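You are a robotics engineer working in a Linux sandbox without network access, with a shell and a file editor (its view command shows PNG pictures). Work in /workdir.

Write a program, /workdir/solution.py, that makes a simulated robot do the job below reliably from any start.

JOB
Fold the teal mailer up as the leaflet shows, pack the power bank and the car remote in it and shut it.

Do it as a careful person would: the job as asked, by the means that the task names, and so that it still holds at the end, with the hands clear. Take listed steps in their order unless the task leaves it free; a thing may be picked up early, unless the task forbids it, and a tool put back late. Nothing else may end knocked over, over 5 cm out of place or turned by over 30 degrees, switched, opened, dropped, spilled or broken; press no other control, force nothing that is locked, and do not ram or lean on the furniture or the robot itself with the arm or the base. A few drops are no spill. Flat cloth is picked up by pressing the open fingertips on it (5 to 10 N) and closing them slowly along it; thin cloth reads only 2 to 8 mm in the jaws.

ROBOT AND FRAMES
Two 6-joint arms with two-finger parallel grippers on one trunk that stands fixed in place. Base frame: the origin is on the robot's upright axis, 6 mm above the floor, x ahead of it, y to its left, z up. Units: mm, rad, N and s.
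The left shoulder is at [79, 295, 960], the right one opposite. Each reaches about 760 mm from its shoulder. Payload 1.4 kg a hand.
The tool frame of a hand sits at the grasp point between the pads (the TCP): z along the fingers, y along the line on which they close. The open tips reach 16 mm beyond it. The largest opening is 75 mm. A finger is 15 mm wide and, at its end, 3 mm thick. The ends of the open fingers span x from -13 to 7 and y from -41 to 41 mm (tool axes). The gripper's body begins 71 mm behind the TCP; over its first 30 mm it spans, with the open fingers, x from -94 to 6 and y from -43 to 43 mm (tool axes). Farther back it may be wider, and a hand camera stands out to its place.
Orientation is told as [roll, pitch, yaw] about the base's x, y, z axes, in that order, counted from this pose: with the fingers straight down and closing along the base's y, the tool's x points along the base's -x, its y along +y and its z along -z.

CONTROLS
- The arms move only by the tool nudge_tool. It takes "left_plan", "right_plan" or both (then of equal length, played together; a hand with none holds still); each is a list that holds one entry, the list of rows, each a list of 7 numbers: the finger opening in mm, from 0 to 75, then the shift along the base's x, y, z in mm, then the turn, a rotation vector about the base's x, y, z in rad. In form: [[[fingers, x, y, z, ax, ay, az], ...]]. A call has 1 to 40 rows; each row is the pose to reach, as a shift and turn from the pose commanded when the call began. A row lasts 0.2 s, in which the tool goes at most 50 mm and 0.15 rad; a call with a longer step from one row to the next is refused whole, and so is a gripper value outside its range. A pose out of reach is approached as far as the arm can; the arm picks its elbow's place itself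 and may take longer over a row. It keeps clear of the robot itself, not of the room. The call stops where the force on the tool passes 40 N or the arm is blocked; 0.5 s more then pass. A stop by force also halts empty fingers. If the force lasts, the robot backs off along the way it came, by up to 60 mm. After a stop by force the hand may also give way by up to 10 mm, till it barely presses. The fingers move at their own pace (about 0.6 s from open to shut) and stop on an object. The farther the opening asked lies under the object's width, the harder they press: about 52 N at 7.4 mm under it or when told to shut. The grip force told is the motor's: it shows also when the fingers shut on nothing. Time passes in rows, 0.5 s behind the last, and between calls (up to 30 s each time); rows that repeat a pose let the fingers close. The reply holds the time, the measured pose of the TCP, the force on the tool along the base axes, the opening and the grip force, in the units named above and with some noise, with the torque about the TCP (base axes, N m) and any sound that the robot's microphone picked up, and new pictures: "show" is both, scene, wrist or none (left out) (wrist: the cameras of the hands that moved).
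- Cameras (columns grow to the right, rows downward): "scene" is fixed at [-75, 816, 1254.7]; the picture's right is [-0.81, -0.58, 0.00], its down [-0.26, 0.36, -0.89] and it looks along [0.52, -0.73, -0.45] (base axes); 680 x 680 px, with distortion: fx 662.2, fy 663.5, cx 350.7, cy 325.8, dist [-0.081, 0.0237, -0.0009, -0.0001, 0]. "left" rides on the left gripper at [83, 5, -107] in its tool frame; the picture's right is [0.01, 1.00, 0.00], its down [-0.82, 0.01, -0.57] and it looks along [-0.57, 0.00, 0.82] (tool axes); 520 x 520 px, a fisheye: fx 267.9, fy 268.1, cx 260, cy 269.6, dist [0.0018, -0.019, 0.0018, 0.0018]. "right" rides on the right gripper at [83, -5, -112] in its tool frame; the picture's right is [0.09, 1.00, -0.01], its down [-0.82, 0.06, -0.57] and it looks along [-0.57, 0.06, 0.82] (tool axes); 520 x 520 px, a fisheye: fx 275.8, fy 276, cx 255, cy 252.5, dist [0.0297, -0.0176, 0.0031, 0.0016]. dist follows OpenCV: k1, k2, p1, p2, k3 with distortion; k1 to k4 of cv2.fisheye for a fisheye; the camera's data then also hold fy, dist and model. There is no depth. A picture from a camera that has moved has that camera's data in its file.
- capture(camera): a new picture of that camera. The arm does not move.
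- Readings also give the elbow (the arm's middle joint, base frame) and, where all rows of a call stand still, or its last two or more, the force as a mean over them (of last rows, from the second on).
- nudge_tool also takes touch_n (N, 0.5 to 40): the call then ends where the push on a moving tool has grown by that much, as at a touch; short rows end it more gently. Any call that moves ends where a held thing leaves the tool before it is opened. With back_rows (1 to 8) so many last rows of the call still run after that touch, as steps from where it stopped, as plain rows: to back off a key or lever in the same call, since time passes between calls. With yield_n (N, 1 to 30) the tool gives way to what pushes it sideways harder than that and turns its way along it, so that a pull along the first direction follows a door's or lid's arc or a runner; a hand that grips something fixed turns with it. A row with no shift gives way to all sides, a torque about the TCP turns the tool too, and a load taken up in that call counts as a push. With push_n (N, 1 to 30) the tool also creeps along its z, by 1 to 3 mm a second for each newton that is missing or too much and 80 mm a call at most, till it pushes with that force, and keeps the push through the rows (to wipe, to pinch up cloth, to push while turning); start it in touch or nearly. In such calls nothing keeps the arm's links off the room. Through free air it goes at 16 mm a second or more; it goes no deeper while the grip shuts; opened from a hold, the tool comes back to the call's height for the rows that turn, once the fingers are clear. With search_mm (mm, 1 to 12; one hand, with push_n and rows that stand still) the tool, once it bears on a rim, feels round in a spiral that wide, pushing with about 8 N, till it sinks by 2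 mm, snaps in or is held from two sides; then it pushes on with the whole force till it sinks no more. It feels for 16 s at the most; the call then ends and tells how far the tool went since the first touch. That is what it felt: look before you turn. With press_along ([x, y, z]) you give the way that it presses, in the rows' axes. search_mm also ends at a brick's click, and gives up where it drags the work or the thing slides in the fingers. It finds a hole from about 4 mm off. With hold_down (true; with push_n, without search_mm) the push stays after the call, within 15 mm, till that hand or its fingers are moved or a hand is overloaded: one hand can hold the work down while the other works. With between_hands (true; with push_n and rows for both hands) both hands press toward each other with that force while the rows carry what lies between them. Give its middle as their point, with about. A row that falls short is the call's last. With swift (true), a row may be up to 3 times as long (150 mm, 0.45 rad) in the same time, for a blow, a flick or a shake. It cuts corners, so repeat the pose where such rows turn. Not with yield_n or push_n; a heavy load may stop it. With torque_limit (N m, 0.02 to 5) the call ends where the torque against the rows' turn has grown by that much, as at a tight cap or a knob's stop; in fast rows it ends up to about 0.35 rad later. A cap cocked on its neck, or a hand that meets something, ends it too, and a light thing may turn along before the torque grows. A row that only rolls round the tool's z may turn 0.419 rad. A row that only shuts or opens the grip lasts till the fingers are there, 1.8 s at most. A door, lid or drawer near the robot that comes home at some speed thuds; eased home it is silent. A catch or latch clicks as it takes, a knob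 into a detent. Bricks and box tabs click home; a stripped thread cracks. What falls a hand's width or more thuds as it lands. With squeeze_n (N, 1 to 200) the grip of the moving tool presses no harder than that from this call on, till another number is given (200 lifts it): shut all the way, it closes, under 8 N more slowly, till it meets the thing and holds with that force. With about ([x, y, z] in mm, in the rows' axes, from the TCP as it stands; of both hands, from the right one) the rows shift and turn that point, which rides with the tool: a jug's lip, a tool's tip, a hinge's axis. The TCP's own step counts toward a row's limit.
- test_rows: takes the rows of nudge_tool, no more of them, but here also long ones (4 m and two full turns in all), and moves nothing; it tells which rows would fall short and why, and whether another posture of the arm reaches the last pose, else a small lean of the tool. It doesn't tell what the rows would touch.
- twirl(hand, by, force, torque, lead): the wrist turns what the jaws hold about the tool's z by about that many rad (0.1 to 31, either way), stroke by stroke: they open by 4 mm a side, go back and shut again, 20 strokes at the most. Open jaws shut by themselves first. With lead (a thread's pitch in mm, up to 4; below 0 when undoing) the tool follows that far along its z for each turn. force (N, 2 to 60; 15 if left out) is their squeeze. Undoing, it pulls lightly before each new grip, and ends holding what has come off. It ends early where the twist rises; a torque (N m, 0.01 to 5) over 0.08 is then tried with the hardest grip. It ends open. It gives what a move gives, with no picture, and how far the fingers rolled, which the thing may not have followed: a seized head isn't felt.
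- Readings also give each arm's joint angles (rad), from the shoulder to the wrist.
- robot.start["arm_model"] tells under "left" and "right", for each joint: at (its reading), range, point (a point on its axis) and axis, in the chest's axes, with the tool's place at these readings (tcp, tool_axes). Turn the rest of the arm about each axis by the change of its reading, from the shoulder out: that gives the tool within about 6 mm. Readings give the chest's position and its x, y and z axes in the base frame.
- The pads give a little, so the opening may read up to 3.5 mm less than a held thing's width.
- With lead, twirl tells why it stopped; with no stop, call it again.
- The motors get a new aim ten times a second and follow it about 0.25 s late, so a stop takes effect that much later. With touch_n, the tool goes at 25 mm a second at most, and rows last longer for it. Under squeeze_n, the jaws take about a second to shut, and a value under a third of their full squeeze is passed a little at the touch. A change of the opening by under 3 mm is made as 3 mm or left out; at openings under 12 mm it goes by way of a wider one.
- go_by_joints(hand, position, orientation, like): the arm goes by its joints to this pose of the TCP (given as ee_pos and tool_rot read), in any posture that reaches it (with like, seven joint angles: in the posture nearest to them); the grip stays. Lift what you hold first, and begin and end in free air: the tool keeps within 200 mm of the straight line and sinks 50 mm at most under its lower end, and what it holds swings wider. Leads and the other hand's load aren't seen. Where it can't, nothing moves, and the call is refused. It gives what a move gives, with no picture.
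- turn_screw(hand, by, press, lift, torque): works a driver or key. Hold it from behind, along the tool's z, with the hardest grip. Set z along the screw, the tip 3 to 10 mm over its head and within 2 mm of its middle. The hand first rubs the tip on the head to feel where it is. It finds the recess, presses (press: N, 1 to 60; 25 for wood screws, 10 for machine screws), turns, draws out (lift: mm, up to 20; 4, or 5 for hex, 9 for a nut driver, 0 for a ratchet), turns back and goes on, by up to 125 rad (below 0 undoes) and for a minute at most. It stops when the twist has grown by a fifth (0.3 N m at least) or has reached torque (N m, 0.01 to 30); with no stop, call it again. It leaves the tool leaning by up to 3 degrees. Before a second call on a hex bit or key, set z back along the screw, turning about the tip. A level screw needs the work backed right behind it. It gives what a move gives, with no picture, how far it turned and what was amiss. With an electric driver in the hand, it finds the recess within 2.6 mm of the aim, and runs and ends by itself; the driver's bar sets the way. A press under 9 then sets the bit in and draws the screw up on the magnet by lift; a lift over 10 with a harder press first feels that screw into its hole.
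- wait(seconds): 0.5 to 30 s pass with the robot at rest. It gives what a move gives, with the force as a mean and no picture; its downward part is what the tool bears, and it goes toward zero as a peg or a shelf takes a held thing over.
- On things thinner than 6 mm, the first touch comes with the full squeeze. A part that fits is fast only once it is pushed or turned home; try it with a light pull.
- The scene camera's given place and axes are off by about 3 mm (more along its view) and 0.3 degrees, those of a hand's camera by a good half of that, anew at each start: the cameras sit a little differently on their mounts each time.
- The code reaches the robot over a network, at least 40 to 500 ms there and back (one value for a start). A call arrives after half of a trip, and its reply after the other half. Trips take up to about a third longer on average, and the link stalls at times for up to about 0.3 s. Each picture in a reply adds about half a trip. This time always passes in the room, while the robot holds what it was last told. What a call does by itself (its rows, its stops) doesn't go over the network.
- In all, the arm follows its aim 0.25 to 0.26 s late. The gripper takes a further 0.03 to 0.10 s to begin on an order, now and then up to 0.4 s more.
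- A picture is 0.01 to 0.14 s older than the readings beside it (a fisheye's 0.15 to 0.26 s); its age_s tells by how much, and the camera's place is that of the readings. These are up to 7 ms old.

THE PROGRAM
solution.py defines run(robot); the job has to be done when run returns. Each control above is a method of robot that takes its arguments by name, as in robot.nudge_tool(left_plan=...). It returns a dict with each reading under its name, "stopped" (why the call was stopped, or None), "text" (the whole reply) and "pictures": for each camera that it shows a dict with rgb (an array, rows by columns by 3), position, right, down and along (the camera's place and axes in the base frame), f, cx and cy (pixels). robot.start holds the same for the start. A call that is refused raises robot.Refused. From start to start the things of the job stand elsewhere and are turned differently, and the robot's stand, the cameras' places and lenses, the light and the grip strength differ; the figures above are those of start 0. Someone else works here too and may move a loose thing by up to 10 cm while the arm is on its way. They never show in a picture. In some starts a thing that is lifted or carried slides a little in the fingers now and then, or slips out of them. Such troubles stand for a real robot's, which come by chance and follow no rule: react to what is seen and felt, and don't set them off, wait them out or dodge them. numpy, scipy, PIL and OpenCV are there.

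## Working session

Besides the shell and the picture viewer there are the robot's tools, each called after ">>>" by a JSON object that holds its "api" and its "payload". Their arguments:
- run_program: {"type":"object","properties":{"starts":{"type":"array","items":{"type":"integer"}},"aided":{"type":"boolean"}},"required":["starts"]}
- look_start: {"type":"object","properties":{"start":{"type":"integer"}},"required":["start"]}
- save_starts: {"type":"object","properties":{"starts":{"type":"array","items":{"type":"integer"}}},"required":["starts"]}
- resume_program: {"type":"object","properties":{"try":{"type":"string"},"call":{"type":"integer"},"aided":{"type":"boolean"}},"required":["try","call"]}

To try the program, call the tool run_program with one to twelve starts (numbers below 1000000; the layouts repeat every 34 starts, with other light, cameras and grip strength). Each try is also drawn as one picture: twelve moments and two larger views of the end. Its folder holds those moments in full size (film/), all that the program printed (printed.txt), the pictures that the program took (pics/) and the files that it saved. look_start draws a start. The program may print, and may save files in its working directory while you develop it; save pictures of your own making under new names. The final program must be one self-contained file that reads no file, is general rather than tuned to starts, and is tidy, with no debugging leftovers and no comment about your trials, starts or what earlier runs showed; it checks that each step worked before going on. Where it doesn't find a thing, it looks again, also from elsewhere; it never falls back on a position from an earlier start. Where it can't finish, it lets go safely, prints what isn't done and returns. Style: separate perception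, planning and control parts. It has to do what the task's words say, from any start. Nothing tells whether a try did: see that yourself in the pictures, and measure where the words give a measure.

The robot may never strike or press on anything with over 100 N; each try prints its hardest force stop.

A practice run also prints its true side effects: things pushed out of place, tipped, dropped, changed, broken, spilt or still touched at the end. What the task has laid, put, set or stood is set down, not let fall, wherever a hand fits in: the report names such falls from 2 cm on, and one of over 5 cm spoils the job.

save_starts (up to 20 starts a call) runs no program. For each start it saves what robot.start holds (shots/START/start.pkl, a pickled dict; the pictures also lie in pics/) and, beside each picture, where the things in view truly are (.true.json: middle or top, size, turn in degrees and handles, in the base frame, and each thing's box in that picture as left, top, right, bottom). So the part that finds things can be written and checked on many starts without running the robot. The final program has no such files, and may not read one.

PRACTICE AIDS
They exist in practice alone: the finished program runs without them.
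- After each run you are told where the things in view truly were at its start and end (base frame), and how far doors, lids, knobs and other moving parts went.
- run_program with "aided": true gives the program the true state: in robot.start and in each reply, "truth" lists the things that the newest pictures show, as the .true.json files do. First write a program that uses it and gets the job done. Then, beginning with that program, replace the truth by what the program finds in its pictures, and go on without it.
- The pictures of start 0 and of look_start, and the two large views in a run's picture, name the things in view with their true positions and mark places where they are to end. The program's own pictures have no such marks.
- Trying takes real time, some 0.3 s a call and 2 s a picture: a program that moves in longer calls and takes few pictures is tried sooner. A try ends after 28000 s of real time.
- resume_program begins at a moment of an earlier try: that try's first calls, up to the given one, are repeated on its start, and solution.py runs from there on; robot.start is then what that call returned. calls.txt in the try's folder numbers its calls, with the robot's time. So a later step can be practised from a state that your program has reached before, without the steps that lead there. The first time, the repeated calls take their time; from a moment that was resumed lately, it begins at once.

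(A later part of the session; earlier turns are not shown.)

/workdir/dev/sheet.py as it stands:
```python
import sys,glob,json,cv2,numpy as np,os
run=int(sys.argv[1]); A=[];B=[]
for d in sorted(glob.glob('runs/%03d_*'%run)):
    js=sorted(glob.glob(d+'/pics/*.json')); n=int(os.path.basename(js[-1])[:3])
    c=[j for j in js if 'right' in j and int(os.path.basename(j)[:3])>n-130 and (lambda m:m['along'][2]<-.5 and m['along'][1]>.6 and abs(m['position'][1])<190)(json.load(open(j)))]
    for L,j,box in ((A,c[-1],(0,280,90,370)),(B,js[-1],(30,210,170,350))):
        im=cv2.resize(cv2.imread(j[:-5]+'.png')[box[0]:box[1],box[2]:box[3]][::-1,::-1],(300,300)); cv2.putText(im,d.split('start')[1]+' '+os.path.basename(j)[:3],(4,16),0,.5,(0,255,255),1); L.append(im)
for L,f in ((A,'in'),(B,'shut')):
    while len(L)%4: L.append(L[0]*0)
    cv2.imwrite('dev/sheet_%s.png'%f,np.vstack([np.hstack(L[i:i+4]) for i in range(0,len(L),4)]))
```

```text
truly, at the end (base frame, mm): teal mailer middle [456.0, 17.0, 743.0], turned -89.0 degrees; teal mailer left wall top middle [455.0, 102.0, 801.0], turned to 81.5 degrees (shut 90.0, open 0.0); teal mailer left outer wall middle [455.0, 106.0, 772.0], turned to 89.6 degrees (shut 90.0, open 0.0); teal mailer left inner wall middle [455.0, 98.0, 773.0], turned to 97.8 degrees (shut 90.0, open 0.0); teal mailer right wall top middle [458.0, -68.0, 801.0], turned to 80.8 degrees (shut 90.0, open 0.0); teal mailer right outer wall middle [458.0, -71.0, 772.0], turned to 89.6 degrees (shut 90.0, open 0.0); teal mailer right inner wall middle [458.0, -64.0, 773.0], turned to 98.4 degrees (shut 90.0, open 0.0); teal mailer front wall middle [403.0, 16.0, 771.0], turned to 89.1 degrees (shut 90.0, open 0.0); teal mailer lid middle [457.0, 17.0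, 798.0], turned to 91.3 degrees (shut 90.0, open 0.0)
truly, parts that move: teal mailer left front ear turns from 90 (shut) to 0 (open) degrees: -0 at the start, -72.1 to 163.5 on the way, 89.5 at the end; teal mailer left wall top turns from 90 (shut) to 0 (open) degrees: 0 at the start, 0 to 98.2 on the way, 81.5 at the end; teal mailer left outer wall turns from 90 (shut) to 0 (open) degrees: -0 at the start, -0 to 90.6 on the way, 89.6 at the end; teal mailer left inner wall turns from 90 (shut) to 0 (open) degrees: 0 at the start, 0 to 106.3 on the way, 97.8 at the end; teal mailer front wall turns from 90 (shut) to 0 (open) degrees: 0 at the start, 0 to 160 on the way, 89.1 at the end; teal mailer left back ear turns from 90 (shut) to 0 (open) degrees: 0 at the start, -40.6 to 163 on the way, 89.5 at the end; teal mailer back wall turns from 90 (shut) to 0 (open) degrees: -0 at the start, -0 to 151.3 on the way, 91.3 at the end; teal mailer left lid wing turns from 90 (shut) to 0 (open) degrees: 0 at the start, -10.2 to 159.5 on the way, 93.5 at the end
The mailer is folded, packed and shut.

start 131144: the program ran to its end; ended at 889 s after 416 calls; force stops 0; side effects: none; picture: runs/112_start131144/film.png
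truly, at the start (base frame, mm): teal mailer middle [436.0, 122.0, 741.0], turned -62.0 degrees; power bank middle [446.0, -158.0, 748.0], turned 70.0 degrees; teal mailer inside top [440.0, 124.0, 742.0], turned -62.0 degrees; car remote middle [319.0, 436.0, 747.0], turned 101.0 degrees; teal mailer left inner wall middle [350.0, 282.0, 741.0], turned to 0.0 degrees (shut 90.0, open 0.0); teal mailer left wall top middle [365.0, 254.0, 741.0], turned to 0.0 degrees (shut 90.0, open 0.0); teal mailer left outer wall middle [380.0, 226.0, 741.0], turned to -0.0 degrees (shut 90.0, open 0.0); teal mailer left front ear middle [314.0, 179.0, 741.0], turned to -0.0 degrees (shut 90.0, open 0.0); teal mailer left back ear middle [455.0, 255.0, 741.0], turned to 0.0 degrees (shut 90.0, open 0.0); teal mailer left lid wing middle [532.0, 285.0, 741.0], turned to 0.0 degrees (shut 90.0, open 0.0); teal mailer front wall middle [365.0, 84.0, 741.0], turned to 0.0 degrees (shut 90.0, open 0.0); teal mailer back wall middle [508.0, 161.0, 741.0], turned to -0.0 degrees (shut 90.0, open 0.0); teal mailer lid middle [578.0, 199.0, 741.0], turned to -0.0 degrees (shut 90.0, open 0.0); teal mailer right front ear middle [417.0, -11.0, 741.0], turned to -0.0 degrees (shut 90.0, open 0.0); teal mailer right outer wall middle [492.0, 19.0, 741.0], turned to -0.0 degrees (shut 90.0, open 0.0); teal mailer tuck flap middle [645.0, 235.0, 741.0], turned to -0.0 degrees (shut 90.0, open 0.0)
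truly, at the end (base frame, mm): teal mailer left wall top middle [494.0, 109.0, 799.0], turned to 82.3 degrees (shut 90.0, open 0.0); teal mailer left outer wall middle [494.0, 113.0, 770.0], turned to 89.6 degrees (shut 90.0, open 0.0); teal mailer left inner wall middle [493.0, 106.0, 771.0], turned to 96.9 degrees (shut 90.0, open 0.0); teal mailer right wall top middle [483.0, -61.0, 799.0], turned to 83.3 degrees (shut 90.0, open 0.0); teal mailer right outer wall middle [483.0, -64.0, 770.0], turned to 89.6 degrees (shut 90.0, open 0.0); teal mailer right inner wall middle [483.0, -57.0, 771.0], turned to 96.0 degrees (shut 90.0, open 0.0); teal mailer front wall middle [435.0, 28.0, 769.0], turned to 89.1 degrees (shut 90.0, open 0.0); teal mailer lid middle [489.0, 24.0, 797.0], turned to 91.2 degrees (shut 90.0, open 0.0)
truly, parts that move: teal mailer left inner wall turns from 90 (shut) to 0 (open) degrees: 0 at the start, 0 to 106.1 on the way, 96.9 at the end; teal mailer left wall top turns from 90 (shut) to 0 (open) degrees: 0 at the start, 0 to 99.2 on the way, 82.3 at the end; teal mailer left outer wall turns from 90 (shut) to 0 (open) degrees: -0 at the start, -0 to 90.6 on the way, 89.6 at the end; teal mailer left front ear turns from 90 (shut) to 0 (open) degrees: -0 at the start, -69.5 to 164.6 on the way, 89.5 at the end; teal mailer left back ear turns from 90 (shut) to 0 (open) degrees: 0 at the start, -39.9 to 162.9 on the way, 89.5 at the end; teal mailer left lid wing turns from 90 (shut) to 0 (open) degrees: 0 at the start, -9.2 to 157.8 on the way, 92.4 at the end; teal mailer front wall turns from 90 (shut) to 0 (open) degrees: 0 at the start, 0 to 159.3 on the way, 89.1 at the end; teal mailer back wall turns from 90 (shut) to 0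 (open) degrees: -0 at the start, -0 to 151.1 on the way, 91.3 at the end
The mailer is folded, packed and shut.

start 682248: the program ran to its end; ended at 921 s after 456 calls; force stops 0; side effects: none; picture: runs/112_start682248/film.png
truly, at the start (base frame, mm): teal mailer middle [397.0, -94.0, 741.0], turned -35.0 degrees; power bank middle [497.0, -446.0, 747.0], turned -175.0 degrees; teal mailer inside top [399.0, -91.0, 742.0], turned -35.0 degrees; car remote middle [377.0, 178.0, 747.0], turned -160.0 degrees; teal mailer left inner wall middle [247.0, 10.0, 741.0], turned to 0.0 degrees (shut 90.0, open 0.0); teal mailer left wall top middle [274.0, -8.0, 741.0], turned to 0.0 degrees (shut 90.0, open 0.0); teal mailer left outer wall middle [300.0, -27.0, 741.0], turned to -0.0 degrees (shut 90.0, open 0.0); teal mailer left back ear middle [354.0, 33.0, 741.0], turned to 0.0 degrees (shut 90.0, open 0.0); teal mailer left front ear middle [262.0, -98.0, 741.0], turned to -0.0 degrees (shut 90.0, open 0.0); teal mailer left lid wing middle [408.0, 95.0, 741.0], turned to 0.0 degrees (shut 90.0, open 0.0); teal mailer back wall middle [443.0, -27.0, 741.0], turned to -0.0 degrees (shut 90.0, open 0.0); teal mailer lid middle [489.0, 39.0, 741.0], turned to -0.0 degrees (shut 90.0, open 0.0); teal mailer front wall middle [350.0, -161.0, 741.0], turned to 0.0 degrees (shut 90.0, open 0.0); teal mailer tuck flap middle [532.0, 101.0, 741.0], turned to -0.0 degrees (shut 90.0, open 0.0); teal mailer right back ear middle [531.0, -90.0, 741.0], turned to 0.0 degrees (shut 90.0, open 0.0); teal mailer right outer wall middle [493.0, -161.0, 741.0], turned to -0.0 degrees (shut 90.0, open 0.0)
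truly, at the end (base frame, mm): teal mailer middle [434.0, 30.0, 741.0], turned -92.0 degrees; teal mailer left wall top middle [438.0, 115.0, 799.0], turned to 82.3 degrees (shut 90.0, open 0.0); teal mailer left outer wall middle [438.0, 118.0, 770.0], turned to 89.6 degrees (shut 90.0, open 0.0); teal mailer left inner wall middle [438.0, 111.0, 771.0], turned to 97.0 degrees (shut 90.0, open 0.0); teal mailer right wall top middle [431.0, -55.0, 799.0], turned to 79.9 degrees (shut 90.0, open 0.0); teal mailer right outer wall middle [431.0, -58.0, 770.0], turned to 89.6 degrees (shut 90.0, open 0.0); teal mailer right inner wall middle [431.0, -51.0, 771.0], turned to 99.3 degrees (shut 90.0, open 0.0); teal mailer front wall middle [381.0, 32.0, 769.0], turned to 89.1 degrees (shut 90.0, open 0.0); teal mailer tuck flap middle [384.0, 32.0, 768.0], turned to 88.3 degrees (shut 90.0, open 0.0); teal mailer right lid wing middle [432.0, -47.0, 775.0], turned to 90.1 degrees (shut 90.0, open 0.0); teal mailer lid middle [435.0, 30.0, 796.0], turned to 91.3 degrees (shut 90.0, open 0.0); teal mailer back wall middle [486.0, 28.0, 770.0], turned to 91.3 degrees (shut 90.0, open 0.0)
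truly, parts that move: teal mailer left inner wall turns from 90 (shut) to 0 (open) degrees: 0 at the start, 0 to 108 on the way, 97 at the end; teal mailer left wall top turns from 90 (shut) to 0 (open) degrees: 0 at the start, 0 to 98.9 on the way, 82.3 at the end; teal mailer left outer wall turns from 90 (shut) to 0 (open) degrees: -0 at the start, -0 to 90.5 on the way, 89.6 at the end; teal mailer left back ear turns from 90 (shut) to 0 (open) degrees: 0 at the start, -47.6 to 162.7 on the way, 89.5 at the end; teal mailer left front ear turns from 90 (shut) to 0 (open) degrees: -0 at the start, -76.5 to 161.6 on the way, 89.5 at the end; teal mailer left lid wing turns from 90 (shut) to 0 (open) degrees: 0 at the start, -15.3 to 164.5 on the way, 90.7 at the end; teal mailer back wall turns from 90 (shut) to 0 (open) degrees: -0 at the start, -0 to 153.2 on the way, 91.3 at the end; teal mailer lid turns from 90 (shut) to 0 (open) degrees: -0 at the start, -16 to 91.3 on the way, 91.3 at the end
The mailer is folded, packed and shut.

start 957018: the program ran to its end; ended at 848 s after 432 calls; force stops 0; side effects: none; picture: runs/112_start957018/film.png
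truly, at the start (base frame, mm): teal mailer middle [365.0, 151.0, 735.0], turned -105.0 degrees; power bank middle [423.0, -146.0, 742.0], turned -139.0 degrees; teal mailer inside top [369.0, 150.0, 737.0], turned -105.0 degrees; car remote middle [358.0, 444.0, 742.0], turned -146.0 degrees; teal mailer right inner wall middle [317.0, -25.0, 735.0], turned to 0.0 degrees (shut 90.0, open 0.0); teal mailer right wall top middle [326.0, 6.0, 735.0], turned to 0.0 degrees (shut 90.0, open 0.0); teal mailer right outer wall middle [334.0, 37.0, 735.0], turned to -0.0 degrees (shut 90.0, open 0.0); teal mailer right front ear middle [259.0, 68.0, 735.0], turned to -0.0 degrees (shut 90.0, open 0.0); teal mailer right back ear middle [414.0, 26.0, 735.0], turned to 0.0 degrees (shut 90.0, open 0.0); teal mailer left inner wall middle [412.0, 326.0, 735.0], turned to 0.0 degrees (shut 90.0, open 0.0); teal mailer left front ear middle [316.0, 276.0, 735.0], turned to -0.0 degrees (shut 90.0, open 0.0); teal mailer left wall top middle [404.0, 295.0, 735.0], turned to 0.0 degrees (shut 90.0, open 0.0); teal mailer front wall middle [286.0, 172.0, 735.0], turned to 0.0 degrees (shut 90.0, open 0.0); teal mailer left outer wall middle [395.0, 264.0, 735.0], turned to -0.0 degrees (shut 90.0, open 0.0); teal mailer back wall middle [444.0, 129.0, 735.0], turned to -0.0 degrees (shut 90.0, open 0.0); teal mailer right lid wing middle [495.0, 14.0, 735.0], turned to 0.0 degrees (shut 90.0, open 0.0)
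truly, at the end (base frame, mm): teal mailer middle [425.0, 1.0, 735.0], turned -99.0 degrees; teal mailer right wall top middle [411.0, -83.0, 794.0], turned to 81.8 degrees (shut 90.0, open 0.0); teal mailer right outer wall middle [411.0, -86.0, 765.0], turned to 89.6 degrees (shut 90.0, open 0.0); teal mailer left wall top middle [438.0, 86.0, 794.0], turned to 80.6 degrees (shut 90.0, open 0.0); teal mailer right inner wall middle [412.0, -79.0, 766.0], turned to 97.4 degrees (shut 90.0, open 0.0); teal mailer left outer wall middle [438.0, 89.0, 765.0], turned to 89.6 degrees (shut 90.0, open 0.0); teal mailer left inner wall middle [437.0, 82.0, 766.0], turned to 98.6 degrees (shut 90.0, open 0.0); teal mailer front wall middle [372.0, 10.0, 764.0], turned to 89.1 degrees (shut 90.0, open 0.0); teal mailer lid middle [425.0, 1.0, 791.0], turned to 91.3 degrees (shut 90.0, open 0.0)
truly, parts that move: teal mailer right inner wall turns from 90 (shut) to 0 (open) degrees: 0 at the start, 0 to 111.4 on the way, 97.4 at the end; teal mailer right wall top turns from 90 (shut) to 0 (open) degrees: 0 at the start, 0 to 98.9 on the way, 81.8 at the end; teal mailer right outer wall turns from 90 (shut) to 0 (open) degrees: -0 at the start, -0 to 90.6 on the way, 89.6 at the end; teal mailer right front ear turns from 90 (shut) to 0 (open) degrees: -0 at the start, -69.1 to 165.3 on the way, 89.5 at the end; teal mailer right back ear turns from 90 (shut) to 0 (open) degrees: 0 at the start, -44 to 158.1 on the way, 89.5 at the end; teal mailer left inner wall turns from 90 (shut) to 0 (open) degrees: 0 at the start, 0 to 111.6 on the way, 98.6 at the end; teal mailer left front ear turns from 90 (shut) to 0 (open) degrees: -0 at the start, -69.1 to 168.7 on the way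, 89.5 at the end; teal mailer left wall top turns from 90 (shut) to 0 (open) degrees: 0 at the start, 0 to 98.9 on the way, 80.6 at the end
The mailer is folded, packed and shut.

start 928189: the program ran to its end; ended at 802 s after 428 calls; force stops 0; side effects: none; picture: runs/112_start928189/film.png
truly, at the start (base frame, mm): teal mailer middle [483.0, 145.0, 732.0], turned 169.0 degrees; power bank middle [454.0, 348.0, 739.0], turned 74.0 degrees; teal mailer inside top [482.0, 141.0, 734.0], turned 169.0 degrees; car remote middle [379.0, -298.0, 739.0], turned -83.0 degrees; teal mailer right lid wing middle [356.0, 4.0, 732.0], turned to 0.0 degrees (shut 90.0, open 0.0); teal mailer right back ear middle [362.0, 86.0, 732.0], turned to 0.0 degrees (shut 90.0, open 0.0); teal mailer tuck flap middle [439.0, -89.0, 732.0], turned to -0.0 degrees (shut 90.0, open 0.0); teal mailer lid middle [453.0, -14.0, 732.0], turned to -0.0 degrees (shut 90.0, open 0.0); teal mailer right inner wall middle [304.0, 178.0, 732.0], turned to -0.0 degrees (shut 90.0, open 0.0); teal mailer right wall top middle [335.0, 172.0, 732.0], turned to -0.0 degrees (shut 90.0, open 0.0); teal mailer back wall middle [468.0, 64.0, 732.0], turned to -0.0 degrees (shut 90.0, open 0.0); teal mailer right outer wall middle [367.0, 166.0, 732.0], turned to -0.0 degrees (shut 90.0, open 0.0); teal mailer left lid wing middle [549.0, -33.0, 732.0], turned to 0.0 degrees (shut 90.0, open 0.0); teal mailer right front ear middle [391.0, 243.0, 732.0], turned to -0.0 degrees (shut 90.0, open 0.0); teal mailer left back ear middle [574.0, 46.0, 732.0], turned to 0.0 degrees (shut 90.0, open 0.0); teal mailer front wall middle [498.0, 224.0, 732.0], turned to 0.0 degrees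 (shut 90.0, open 0.0)
truly, at the end (base frame, mm): teal mailer left wall top middle [413.0, 94.0, 791.0], turned to 80.5 degrees (shut 90.0, open 0.0); teal mailer left outer wall middle [413.0, 98.0, 761.0], turned to 89.6 degrees (shut 90.0, open 0.0); teal mailer left inner wall middle [413.0, 91.0, 763.0], turned to 98.7 degrees (shut 90.0, open 0.0); teal mailer right wall top middle [424.0, -76.0, 791.0], turned to 80.5 degrees (shut 90.0, open 0.0); teal mailer right outer wall middle [424.0, -79.0, 761.0], turned to 89.6 degrees (shut 90.0, open 0.0); teal mailer right inner wall middle [424.0, -72.0, 763.0], turned to 98.7 degrees (shut 90.0, open 0.0); teal mailer lid middle [419.0, 9.0, 788.0], turned to 91.3 degrees (shut 90.0, open 0.0); teal mailer front wall middle [366.0, 6.0, 761.0], turned to 89.1 degrees (shut 90.0, open 0.0)
truly, parts that move: teal mailer right lid wing turns from 90 (shut) to 0 (open) degrees: 0 at the start, -17.1 to 172 on the way, 90.2 at the end; teal mailer right back ear turns from 90 (shut) to 0 (open) degrees: 0 at the start, -49.6 to 163.2 on the way, 89.5 at the end; teal mailer tuck flap turns from 90 (shut) to 0 (open) degrees: -0 at the start, -0 to 140.4 on the way, 88.3 at the end; teal mailer lid turns from 90 (shut) to 0 (open) degrees: -0 at the start, -17.1 to 91.3 on the way, 91.3 at the end; teal mailer right inner wall turns from 90 (shut) to 0 (open) degrees: -0 at the start, -0 to 105.4 on the way, 98.7 at the end; teal mailer right wall top turns from 90 (shut) to 0 (open) degrees: -0 at the start, -0 to 98.9 on the way, 80.5 at the end; teal mailer back wall turns from 90 (shut) to 0 (open) degrees: -0 at the start, -0 to 153.8 on the way, 91.3 at the end; teal mailer right outer wall turns from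 90 (shut) to 0 (open) degrees: -0 at the start, -0 to 90.6 on the way, 89.6 at the end
The mailer is folded, packed and shut.

start 49896: the program ran to its end; ended at 826 s after 434 calls; force stops 0; side effects: none; picture: runs/112_start49896/film.png
truly, at the start (base frame, mm): teal mailer middle [469.0, 135.0, 741.0], turned -122.0 degrees; power bank middle [492.0, -294.0, 747.0], turned 32.0 degrees; teal mailer inside top [473.0, 133.0, 742.0], turned -122.0 degrees; car remote middle [536.0, 402.0, 748.0], turned 82.0 degrees; teal mailer right front ear middle [344.0, 86.0, 741.0], turned to -0.0 degrees (shut 90.0, open 0.0); teal mailer front wall middle [400.0, 178.0, 741.0], turned to 0.0 degrees (shut 90.0, open 0.0); teal mailer right outer wall middle [407.0, 36.0, 741.0], turned to -0.0 degrees (shut 90.0, open 0.0); teal mailer right wall top middle [390.0, 8.0, 741.0], turned to 0.0 degrees (shut 90.0, open 0.0); teal mailer left front ear middle [458.0, 269.0, 741.0], turned to -0.0 degrees (shut 90.0, open 0.0); teal mailer right inner wall middle [374.0, -19.0, 741.0], turned to 0.0 degrees (shut 90.0, open 0.0); teal mailer left outer wall middle [531.0, 235.0, 741.0], turned to -0.0 degrees (shut 90.0, open 0.0); teal mailer right back ear middle [481.0, 2.0, 741.0], turned to 0.0 degrees (shut 90.0, open 0.0); teal mailer back wall middle [539.0, 92.0, 741.0], turned to -0.0 degrees (shut 90.0, open 0.0); teal mailer left wall top middle [548.0, 263.0, 741.0], turned to 0.0 degrees (shut 90.0, open 0.0); teal mailer left inner wall middle [565.0, 290.0, 741.0], turned to 0.0 degrees (shut 90.0, open 0.0); teal mailer left back ear middle [594.0, 185.0, 741.0], turned to 0.0 degrees (shut 90.0, open 0.0)
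truly, at the end (base frame, mm): teal mailer middle [428.0, -11.0, 741.0], turned -101.0 degrees; teal mailer right wall top middle [412.0, -95.0, 799.0], turned to 80.2 degrees (shut 90.0, open 0.0); teal mailer right outer wall middle [411.0, -98.0, 770.0], turned to 89.6 degrees (shut 90.0, open 0.0); teal mailer right inner wall middle [413.0, -91.0, 771.0], turned to 99.0 degrees (shut 90.0, open 0.0); teal mailer left wall top middle [444.0, 73.0, 799.0], turned to 80.4 degrees (shut 90.0, open 0.0); teal mailer left outer wall middle [445.0, 76.0, 770.0], turned to 89.6 degrees (shut 90.0, open 0.0); teal mailer left inner wall middle [443.0, 69.0, 771.0], turned to 98.8 degrees (shut 90.0, open 0.0); teal mailer lid middle [428.0, -11.0, 796.0], turned to 91.3 degrees (shut 90.0, open 0.0); teal mailer front wall middle [376.0, -1.0, 769.0], turned to 89.1 degrees (shut 90.0, open 0.0); teal mailer tuck flap middle [379.0, -1.0, 769.0], turned to 88.3 degrees (shut 90.0, open 0.0)
truly, parts that move: teal mailer right front ear turns from 90 (shut) to 0 (open) degrees: -0 at the start, -73.5 to 169 on the way, 89.5 at the end; teal mailer front wall turns from 90 (shut) to 0 (open) degrees: 0 at the start, 0 to 159.8 on the way, 89.1 at the end; teal mailer right outer wall turns from 90 (shut) to 0 (open) degrees: -0 at the start, -0 to 90.7 on the way, 89.6 at the end; teal mailer right wall top turns from 90 (shut) to 0 (open) degrees: 0 at the start, 0 to 98.3 on the way, 80.2 at the end; teal mailer left front ear turns from 90 (shut) to 0 (open) degrees: -0 at the start, -73.5 to 159.2 on the way, 89.5 at the end; teal mailer right inner wall turns from 90 (shut) to 0 (open) degrees: 0 at the start, 0 to 112 on the way, 99 at the end; teal mailer left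 outer wall turns from 90 (shut) to 0 (open) degrees: -0 at the start, -0 to 90.6 on the way, 89.6 at the end; teal mailer right back ear turns from 90 (shut) to 0 (open) degrees: 0 at the start, -44 to 162.9 on the way, 89.5 at the end
The mailer is folded, packed and shut.

start 104450: the program ran to its end; ended at 826 s after 414 calls; force stops 1, the hardest at 40 N; side effects: none; picture: runs/112_start104450/film.png
truly, at the start (base frame, mm): teal mailer middle [487.0, 46.0, 742.0], turned 160.0 degrees; power bank middle [560.0, 312.0, 749.0], turned -114.0 degrees; teal mailer inside top [485.0, 43.0, 744.0], turned 160.0 degrees; car remote middle [600.0, -445.0, 749.0], turned 50.0 degrees; teal mailer tuck flap middle [406.0, -177.0, 742.0], turned to -0.0 degrees (shut 90.0, open 0.0); teal mailer right front ear middle [412.0, 158.0, 742.0], turned to -0.0 degrees (shut 90.0, open 0.0); teal mailer right inner wall middle [316.0, 108.0, 742.0], turned to -0.0 degrees (shut 90.0, open 0.0)
truly, at the end (base frame, mm): teal mailer middle [443.0, -7.0, 742.0], turned -89.0 degrees; teal mailer left wall top middle [441.0, 79.0, 801.0], turned to 78.5 degrees (shut 90.0, open 0.0); teal mailer right wall top middle [445.0, -92.0, 801.0], turned to 81.2 degrees (shut 90.0, open 0.0); teal mailer left outer wall middle [441.0, 82.0, 772.0], turned to 89.6 degrees (shut 90.0, open 0.0); teal mailer right outer wall middle [445.0, -95.0, 772.0], turned to 89.6 degrees (shut 90.0, open 0.0); teal mailer left inner wall middle [441.0, 75.0, 773.0], turned to 100.6 degrees (shut 90.0, open 0.0); teal mailer right inner wall middle [445.0, -88.0, 773.0], turned to 98.0 degrees (shut 90.0, open 0.0); teal mailer front wall middle [390.0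, -8.0, 771.0], turned to 89.1 degrees (shut 90.0, open 0.0); teal mailer lid middle [443.0, -6.0, 798.0], turned to 91.3 degrees (shut 90.0, open 0.0)
truly, parts that move: teal mailer tuck flap turns from 90 (shut) to 0 (open) degrees: -0 at the start, -0 to 135.9 on the way, 88.3 at the end; teal mailer right front ear turns from 90 (shut) to 0 (open) degrees: -0 at the start, -71 to 164.9 on the way, 89.5 at the end; teal mailer right inner wall turns from 90 (shut) to 0 (open) degrees: -0 at the start, -0 to 110.8 on the way, 98 at the end; teal mailer right wall top turns from 90 (shut) to 0 (open) degrees: -0 at the start, -0 to 98.3 on the way, 81.2 at the end; teal mailer right outer wall turns from 90 (shut) to 0 (open) degrees: -0 at the start, -0 to 90.6 on the way, 89.6 at the end; teal mailer lid turns from 90 (shut) to 0 (open) degrees: -0 at the start, -15.5 to 91.3 on the way, 91.3 at the end; teal mailer right lid wing turns from 90 (shut) to 0 (open) degrees: 0 at the start, -11 to 172 on the way, 90.5 at the end; teal mailer left lid wing turns from 90 (shut) to 0 (open) degrees: 0 at the start, -11 to 153.8 on the way, 90 at the end
Trying again, as stopped in row 5 (left hand): the force on the tool passed its limit at 40 N (the readings are from after the stop); the commanded pose is now the measured one
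The mailer is folded, packed and shut.

start 307369: the program ran to its end; ended at 953 s after 410 calls; force stops 0; side effects: none; picture: runs/112_start307369/film.png
truly, at the start (base frame, mm): teal mailer middle [463.0, 13.0, 751.0], turned -24.0 degrees; power bank middle [389.0, 336.0, 758.0], turned 144.0 degrees; teal mailer inside top [464.0, 17.0, 753.0], turned -24.0 degrees; car remote middle [431.0, -344.0, 757.0], turned 91.0 degrees; teal mailer left back ear middle [397.0, 131.0, 751.0], turned to 0.0 degrees (shut 90.0, open 0.0); teal mailer left lid wing middle [440.0, 201.0, 751.0], turned to 0.0 degrees (shut 90.0, open 0.0); teal mailer left inner wall middle [297.0, 88.0, 751.0], turned to 0.0 degrees (shut 90.0, open 0.0); teal mailer left wall top middle [326.0, 75.0, 751.0], turned to 0.0 degrees (shut 90.0, open 0.0); teal mailer left outer wall middle [356.0, 62.0, 751.0], turned to -0.0 degrees (shut 90.0, open 0.0); teal mailer front wall middle [429.0, -61.0, 751.0], turned to 0.0 degrees (shut 90.0, open 0.0); teal mailer left front ear middle [331.0, -15.0, 751.0], turned to -0.0 degrees (shut 90.0, open 0.0); teal mailer back wall middle [496.0, 88.0, 751.0], turned to -0.0 degrees (shut 90.0, open 0.0); teal mailer lid middle [529.0, 161.0, 751.0], turned to -0.0 degrees (shut 90.0, open 0.0); teal mailer right front ear middle [528.0, -104.0, 751.0], turned to -0.0 degrees (shut 90.0, open 0.0); teal mailer tuck flap middle [560.0, 230.0, 751.0], turned to -0.0 degrees (shut 90.0, open 0.0); teal mailer right outer wall middle [570.0, -35.0, 751.0], turned to -0.0 degrees (shut 90.0, open 0.0)
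truly, at the end (base frame, mm): teal mailer middle [427.0, 11.0, 751.0], turned -87.0 degrees; teal mailer left wall top middle [424.0, 97.0, 810.0], turned to 80.2 degrees (shut 90.0, open 0.0); teal mailer left outer wall middle [423.0, 100.0, 781.0], turned to 89.6 degrees (shut 90.0, open 0.0); teal mailer left inner wall middle [424.0, 93.0, 782.0], turned to 99.0 degrees (shut 90.0, open 0.0); teal mailer right wall top middle [431.0, -74.0, 810.0], turned to 80.1 degrees (shut 90.0, open 0.0); teal mailer right outer wall middle [431.0, -77.0, 781.0], turned to 89.6 degrees (shut 90.0, open 0.0); teal mailer right inner wall middle [431.0, -70.0, 782.0], turned to 99.1 degrees (shut 90.0, open 0.0); teal mailer lid middle [428.0, 11.0, 807.0], turned to 91.3 degrees (shut 90.0, open 0.0); teal mailer front wall middle [374.0, 9.0, 780.0], turned to 89.1 degrees (shut 90.0, open 0.0); teal mailer back wall middle [479.0, 14.0, 780.0], turned to 91.3 degrees (shut 90.0, open 0.0)
truly, parts that move: teal mailer left back ear turns from 90 (shut) to 0 (open) degrees: 0 at the start, -45.4 to 166.6 on the way, 89.5 at the end; teal mailer left lid wing turns from 90 (shut) to 0 (open) degrees: 0 at the start, -13.2 to 165.3 on the way, 90.8 at the end; teal mailer left inner wall turns from 90 (shut) to 0 (open) degrees: 0 at the start, 0 to 111.5 on the way, 99 at the end; teal mailer left wall top turns from 90 (shut) to 0 (open) degrees: 0 at the start, 0 to 98.1 on the way, 80.2 at the end; teal mailer left outer wall turns from 90 (shut) to 0 (open) degrees: -0 at the start, -0 to 90.7 on the way, 89.6 at the end; teal mailer front wall turns from 90 (shut) to 0 (open) degrees: 0 at the start, 0 to 159.7 on the way, 89.1 at the end; teal mailer left front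 ear turns from 90 (shut) to 0 (open) degrees: -0 at the start, -73.2 to 165.5 on the way, 89.5 at the end; teal mailer back wall turns from 90 (shut) to 0 (open) degrees: -0 at the start, -0 to 152.6 on the way, 91.3 at the end
The mailer is folded, packed and shut.

start 318299: the program ran to its end; ended at 792 s after 414 calls; force stops 0; side effects: none; picture: runs/112_start318299/film.png
truly, at the start (base frame, mm): teal mailer middle [489.0, -101.0, 733.0], turned -60.0 degrees; power bank middle [421.0, 354.0, 740.0], turned 137.0 degrees; teal mailer inside top [492.0, -99.0, 735.0], turned -60.0 degrees; car remote middle [502.0, -339.0, 740.0], turned 106.0 degrees; teal mailer right front ear middle [474.0, -235.0, 733.0], turned to -0.0 degrees (shut 90.0, open 0.0)
truly, at the end (base frame, mm): teal mailer middle [480.0, 30.0, 733.0], turned -87.0 degrees; teal mailer left wall top middle [475.0, 115.0, 792.0], turned to 81.3 degrees (shut 90.0, open 0.0); teal mailer left outer wall middle [475.0, 118.0, 763.0], turned to 89.6 degrees (shut 90.0, open 0.0); teal mailer left inner wall middle [476.0, 111.0, 764.0], turned to 97.9 degrees (shut 90.0, open 0.0); teal mailer right wall top middle [484.0, -55.0, 792.0], turned to 80.2 degrees (shut 90.0, open 0.0); teal mailer right outer wall middle [484.0, -58.0, 763.0], turned to 89.6 degrees (shut 90.0, open 0.0); teal mailer right inner wall middle [484.0, -51.0, 764.0], turned to 99.0 degrees (shut 90.0, open 0.0); teal mailer front wall middle [427.0, 27.0, 762.0], turned to 89.1 degrees (shut 90.0, open 0.0); teal mailer lid middle [480.0, 30.0, 789.0], turned to 91.3 degrees (shut 90.0, open 0.0)
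truly, parts that move: teal mailer right front ear turns from 90 (shut) to 0 (open) degrees: -0 at the start, -68.4 to 161.2 on the way, 89.5 at the end; teal mailer front wall turns from 90 (shut) to 0 (open) degrees: 0 at the start, 0 to 159.5 on the way, 89.1 at the end; teal mailer right wall top turns from 90 (shut) to 0 (open) degrees: 0 at the start, 0 to 98.6 on the way, 80.2 at the end; teal mailer right inner wall turns from 90 (shut) to 0 (open) degrees: 0 at the start, 0 to 110.5 on the way, 99 at the end; teal mailer right outer wall turns from 90 (shut) to 0 (open) degrees: -0 at the start, -0 to 90.5 on the way, 89.6 at the end; teal mailer left front ear turns from 90 (shut) to 0 (open) degrees: -0 at the start, -68.4 to 161.7 on the way, 89.5 at the end; teal mailer left inner wall turns from 90 (shut) to 0 (open) degrees: 0 at the start, 0 to 111.8 on the way, 97.9 at the end; teal mailer left wall top turns from 90 (shut) to 0 (open) degrees: 0 at the start, 0 to 99.2 on the way, 81.3 at the end
The mailer is folded, packed and shut.
```

```bash
cd /workdir; python3 dev/sheet.py 112 && python3 -c "
import cv2,numpy as np
a,b=cv2.imread('dev/sheet_in.png'),cv2.imread('dev/sheet_shut.png')
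cv2.imwrite('dev/sheet_both.png',cv2.resize(np.hstack([a,b]),None,fx=.7,fy=.7,interpolation=cv2.INTER_AREA))"; grep -n -i "stop" runs/112_start104450/calls.txt | cut -c1-200
```

```text
(no output)
```

View /workdir/dev/sheet_both.png

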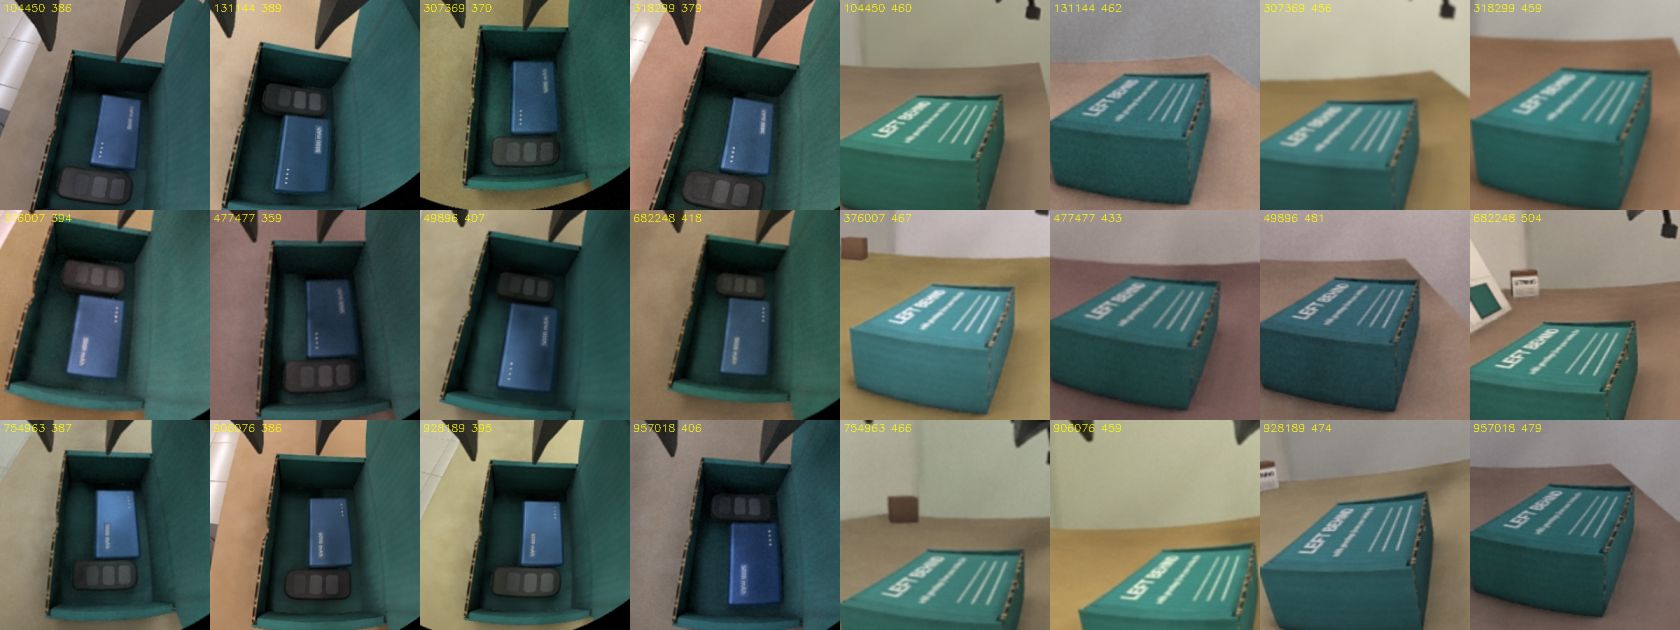

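>>> {"api": "run_program", "payload": {"starts": [771899,660555,566908,39244,949263,321594,758063,925478,518274,962370,614938,224314]}}

```text
start 771899: the program ran to its end; ended at 855 s after 428 calls; force stops 0; side effects: none; picture: runs/113_start771899/film.png
truly, at the start (base frame, mm): teal mailer middle [395.0, 73.0, 750.0], turned -41.0 degrees; power bank middle [298.0, 537.0, 757.0], turned 26.0 degrees; teal mailer inside top [398.0, 76.0, 752.0], turned -41.0 degrees; car remote middle [407.0, -184.0, 757.0], turned 139.0 degrees; teal mailer front wall middle [342.0, 12.0, 750.0], turned to 0.0 degrees (shut 90.0, open 0.0); teal mailer left front ear middle [261.0, 83.0, 750.0], turned to -0.0 degrees (shut 90.0, open 0.0); teal mailer right front ear middle [425.0, -58.0, 750.0], turned to -0.0 degrees (shut 90.0, open 0.0); teal mailer left outer wall middle [306.0, 150.0, 750.0], turned to -0.0 degrees (shut 90.0, open 0.0); teal mailer left back ear middle [366.0, 204.0, 750.0], turned to 0.0 degrees (shut 90.0, open 0.0); teal mailer left wall top middle [282.0, 171.0, 750.0], turned to 0.0 degrees (shut 90.0, open 0.0); teal mailer left lid wing middle [427.0, 260.0, 750.0], turned to 0.0 degrees (shut 90.0, open 0.0); teal mailer left inner wall middle [258.0, 192.0, 750.0], turned to 0.0 degrees (shut 90.0, open 0.0); teal mailer right outer wall middle [484.0, -3.0, 750.0], turned to -0.0 degrees (shut 90.0, open 0.0); teal mailer right wall top middle [509.0, -25.0, 750.0], turned to 0.0 degrees (shut 90.0, open 0.0); teal mailer back wall middle [449.0, 135.0, 750.0], turned to -0.0 degrees (shut 90.0, open 0.0); teal mailer lid middle [501.0, 196.0, 750.0], turned to -0.0 degrees (shut 90.0, open 0.0)
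truly, at the end (base frame, mm): teal mailer middle [428.0, 11.0, 750.0], turned -87.0 degrees; teal mailer left wall top middle [424.0, 96.0, 809.0], turned to 80.5 degrees (shut 90.0, open 0.0); teal mailer left outer wall middle [423.0, 100.0, 780.0], turned to 89.6 degrees (shut 90.0, open 0.0); teal mailer left inner wall middle [424.0, 93.0, 781.0], turned to 98.7 degrees (shut 90.0, open 0.0); teal mailer right wall top middle [433.0, -74.0, 809.0], turned to 80.9 degrees (shut 90.0, open 0.0); teal mailer right outer wall middle [433.0, -77.0, 780.0], turned to 89.6 degrees (shut 90.0, open 0.0); teal mailer right inner wall middle [433.0, -70.0, 781.0], turned to 98.3 degrees (shut 90.0, open 0.0); teal mailer lid middle [429.0, 11.0, 806.0], turned to 91.3 degrees (shut 90.0, open 0.0); teal mailer front wall middle [376.0, 8.0, 779.0], turned to 89.1 degrees (shut 90.0, open 0.0)
truly, parts that move: teal mailer front wall turns from 90 (shut) to 0 (open) degrees: 0 at the start, 0 to 159.5 on the way, 89.1 at the end; teal mailer left front ear turns from 90 (shut) to 0 (open) degrees: -0 at the start, -70.9 to 162.9 on the way, 89.5 at the end; teal mailer right front ear turns from 90 (shut) to 0 (open) degrees: -0 at the start, -70.9 to 166.5 on the way, 89.5 at the end; teal mailer left outer wall turns from 90 (shut) to 0 (open) degrees: -0 at the start, -0 to 90.5 on the way, 89.6 at the end; teal mailer left back ear turns from 90 (shut) to 0 (open) degrees: 0 at the start, -42.8 to 160.5 on the way, 89.5 at the end; teal mailer left wall top turns from 90 (shut) to 0 (open) degrees: 0 at the start, 0 to 98.8 on the way, 80.5 at the end; teal mailer left lid wing turns from 90 (shut) to 0 (open) degrees: 0 at the start, -11.7 to 162.1 on the way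, 89 at the end; teal mailer left inner wall turns from 90 (shut) to 0 (open) degrees: 0 at the start, 0 to 110.9 on the way, 98.7 at the end
The mailer is folded, packed and shut.

start 660555: the program ran to its end; ended at 763 s after 402 calls; force stops 0; side effects: none; picture: runs/113_start660555/film.png
truly, at the start (base frame, mm): teal mailer middle [375.0, -70.0, 751.0], turned -84.0 degrees; power bank middle [441.0, -447.0, 757.0], turned -145.0 degrees; teal mailer inside top [379.0, -69.0, 752.0], turned -84.0 degrees; car remote middle [339.0, 217.0, 757.0], turned -136.0 degrees; teal mailer left front ear middle [284.0, 29.0, 751.0], turned to -0.0 degrees (shut 90.0, open 0.0); teal mailer left wall top middle [358.0, 79.0, 751.0], turned to 0.0 degrees (shut 90.0, open 0.0); teal mailer left outer wall middle [362.0, 47.0, 751.0], turned to -0.0 degrees (shut 90.0, open 0.0); teal mailer left inner wall middle [355.0, 111.0, 751.0], turned to 0.0 degrees (shut 90.0, open 0.0); teal mailer front wall middle [294.0, -79.0, 751.0], turned to 0.0 degrees (shut 90.0, open 0.0); teal mailer left back ear middle [443.0, 46.0, 751.0], turned to 0.0 degrees (shut 90.0, open 0.0); teal mailer back wall middle [456.0, -61.0, 751.0], turned to -0.0 degrees (shut 90.0, open 0.0); teal mailer right front ear middle [307.0, -186.0, 751.0], turned to -0.0 degrees (shut 90.0, open 0.0); teal mailer left lid wing middle [525.0, 46.0, 751.0], turned to 0.0 degrees (shut 90.0, open 0.0); teal mailer right outer wall middle [388.0, -187.0, 751.0], turned to -0.0 degrees (shut 90.0, open 0.0); teal mailer lid middle [536.0, -52.0, 751.0], turned to -0.0 degrees (shut 90.0, open 0.0); teal mailer right back ear middle [467.0, -168.0, 751.0], turned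 to 0.0 degrees (shut 90.0, open 0.0)
truly, at the end (base frame, mm): teal mailer middle [431.0, 15.0, 751.0], turned -94.0 degrees; teal mailer left wall top middle [436.0, 100.0, 809.0], turned to 80.3 degrees (shut 90.0, open 0.0); teal mailer left outer wall middle [437.0, 103.0, 780.0], turned to 89.6 degrees (shut 90.0, open 0.0); teal mailer left inner wall middle [436.0, 96.0, 781.0], turned to 98.9 degrees (shut 90.0, open 0.0); teal mailer right wall top middle [425.0, -70.0, 809.0], turned to 80.7 degrees (shut 90.0, open 0.0); teal mailer right outer wall middle [425.0, -73.0, 780.0], turned to 89.6 degrees (shut 90.0, open 0.0); teal mailer right inner wall middle [425.0, -66.0, 781.0], turned to 98.5 degrees (shut 90.0, open 0.0); teal mailer front wall middle [378.0, 19.0, 779.0], turned to 89.1 degrees (shut 90.0, open 0.0); teal mailer lid middle [431.0, 15.0, 806.0], turned to 91.3 degrees (shut 90.0, open 0.0)
truly, parts that move: teal mailer left front ear turns from 90 (shut) to 0 (open) degrees: -0 at the start, -70 to 163.6 on the way, 89.5 at the end; teal mailer left wall top turns from 90 (shut) to 0 (open) degrees: 0 at the start, 0 to 98.2 on the way, 80.3 at the end; teal mailer left outer wall turns from 90 (shut) to 0 (open) degrees: -0 at the start, -0 to 90.6 on the way, 89.6 at the end; teal mailer left inner wall turns from 90 (shut) to 0 (open) degrees: 0 at the start, 0 to 110.5 on the way, 98.9 at the end; teal mailer front wall turns from 90 (shut) to 0 (open) degrees: 0 at the start, 0 to 159.6 on the way, 89.1 at the end; teal mailer left back ear turns from 90 (shut) to 0 (open) degrees: 0 at the start, -46.1 to 158.1 on the way, 89.5 at the end; teal mailer back wall turns from 90 (shut) to 0 (open) degrees: -0 at the start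, -0 to 152.8 on the way, 91.3 at the end; teal mailer right front ear turns from 90 (shut) to 0 (open) degrees: -0 at the start, -70 to 162.1 on the way, 89.5 at the end
The mailer is folded, packed and shut.

start 566908: the program ran to its end; ended at 940 s after 446 calls; force stops 0; side effects: none; picture: runs/113_start566908/film.png
truly, at the start (base frame, mm): teal mailer middle [490.0, 155.0, 751.0], turned 39.0 degrees; power bank middle [665.0, -206.0, 758.0], turned 52.0 degrees; teal mailer inside top [487.0, 158.0, 753.0], turned 39.0 degrees; car remote middle [368.0, 492.0, 757.0], turned 138.0 degrees; teal mailer tuck flap middle [341.0, 340.0, 751.0], turned to -0.0 degrees (shut 90.0, open 0.0); teal mailer lid middle [388.0, 280.0, 751.0], turned to -0.0 degrees (shut 90.0, open 0.0); teal mailer right lid wing middle [465.0, 342.0, 751.0], turned to 0.0 degrees (shut 90.0, open 0.0); teal mailer left lid wing middle [312.0, 219.0, 751.0], turned to 0.0 degrees (shut 90.0, open 0.0); teal mailer back wall middle [439.0, 218.0, 751.0], turned to -0.0 degrees (shut 90.0, open 0.0); teal mailer right back ear middle [524.0, 285.0, 751.0], turned to 0.0 degrees (shut 90.0, open 0.0); teal mailer left back ear middle [356.0, 149.0, 751.0], turned to 0.0 degrees (shut 90.0, open 0.0)
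truly, at the end (base frame, mm): teal mailer middle [413.0, 14.0, 751.0], turned -94.0 degrees; teal mailer left wall top middle [419.0, 98.0, 810.0], turned to 80.3 degrees (shut 90.0, open 0.0); teal mailer left outer wall middle [419.0, 102.0, 781.0], turned to 89.6 degrees (shut 90.0, open 0.0); teal mailer left inner wall middle [419.0, 95.0, 782.0], turned to 98.9 degrees (shut 90.0, open 0.0); teal mailer right wall top middle [406.0, -71.0, 810.0], turned to 80.8 degrees (shut 90.0, open 0.0); teal mailer right outer wall middle [406.0, -75.0, 781.0], turned to 89.6 degrees (shut 90.0, open 0.0); teal mailer right inner wall middle [406.0, -68.0, 782.0], turned to 98.4 degrees (shut 90.0, open 0.0); teal mailer right lid wing middle [408.0, -63.0, 786.0], turned to 90.2 degrees (shut 90.0, open 0.0); teal mailer front wall middle [360.0, 18.0, 780.0], turned to 89.1 degrees (shut 90.0, open 0.0); teal mailer lid middle [413.0, 14.0, 807.0], turned to 91.3 degrees (shut 90.0, open 0.0); teal mailer back wall middle [464.0, 10.0, 780.0], turned to 91.3 degrees (shut 90.0, open 0.0)
truly, parts that move: teal mailer tuck flap turns from 90 (shut) to 0 (open) degrees: -0 at the start, -0 to 134.3 on the way, 88.3 at the end; teal mailer lid turns from 90 (shut) to 0 (open) degrees: -0 at the start, -15.8 to 91.3 on the way, 91.3 at the end; teal mailer right lid wing turns from 90 (shut) to 0 (open) degrees: 0 at the start, -14.5 to 172 on the way, 90.2 at the end; teal mailer left lid wing turns from 90 (shut) to 0 (open) degrees: 0 at the start, -14.5 to 156.9 on the way, 92.1 at the end; teal mailer back wall turns from 90 (shut) to 0 (open) degrees: -0 at the start, -0 to 152.9 on the way, 91.3 at the end; teal mailer right back ear turns from 90 (shut) to 0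 (open) degrees: 0 at the start, -46.6 to 170.7 on the way, 89.5 at the end; teal mailer left back ear turns from 90 (shut) to 0 (open) degrees: 0 at the start, -46.6 to 161.8 on the way, 89.5 at the end; teal mailer left outer wall turns from 90 (shut) to 0 (open) degrees: -0 at the start, -0 to 90.5 on the way, 89.6 at the end
The mailer is folded, packed and shut.

start 39244: the program ran to its end; ended at 853 s after 421 calls; force stops 0; side effects: none; picture: runs/113_start39244/film.png
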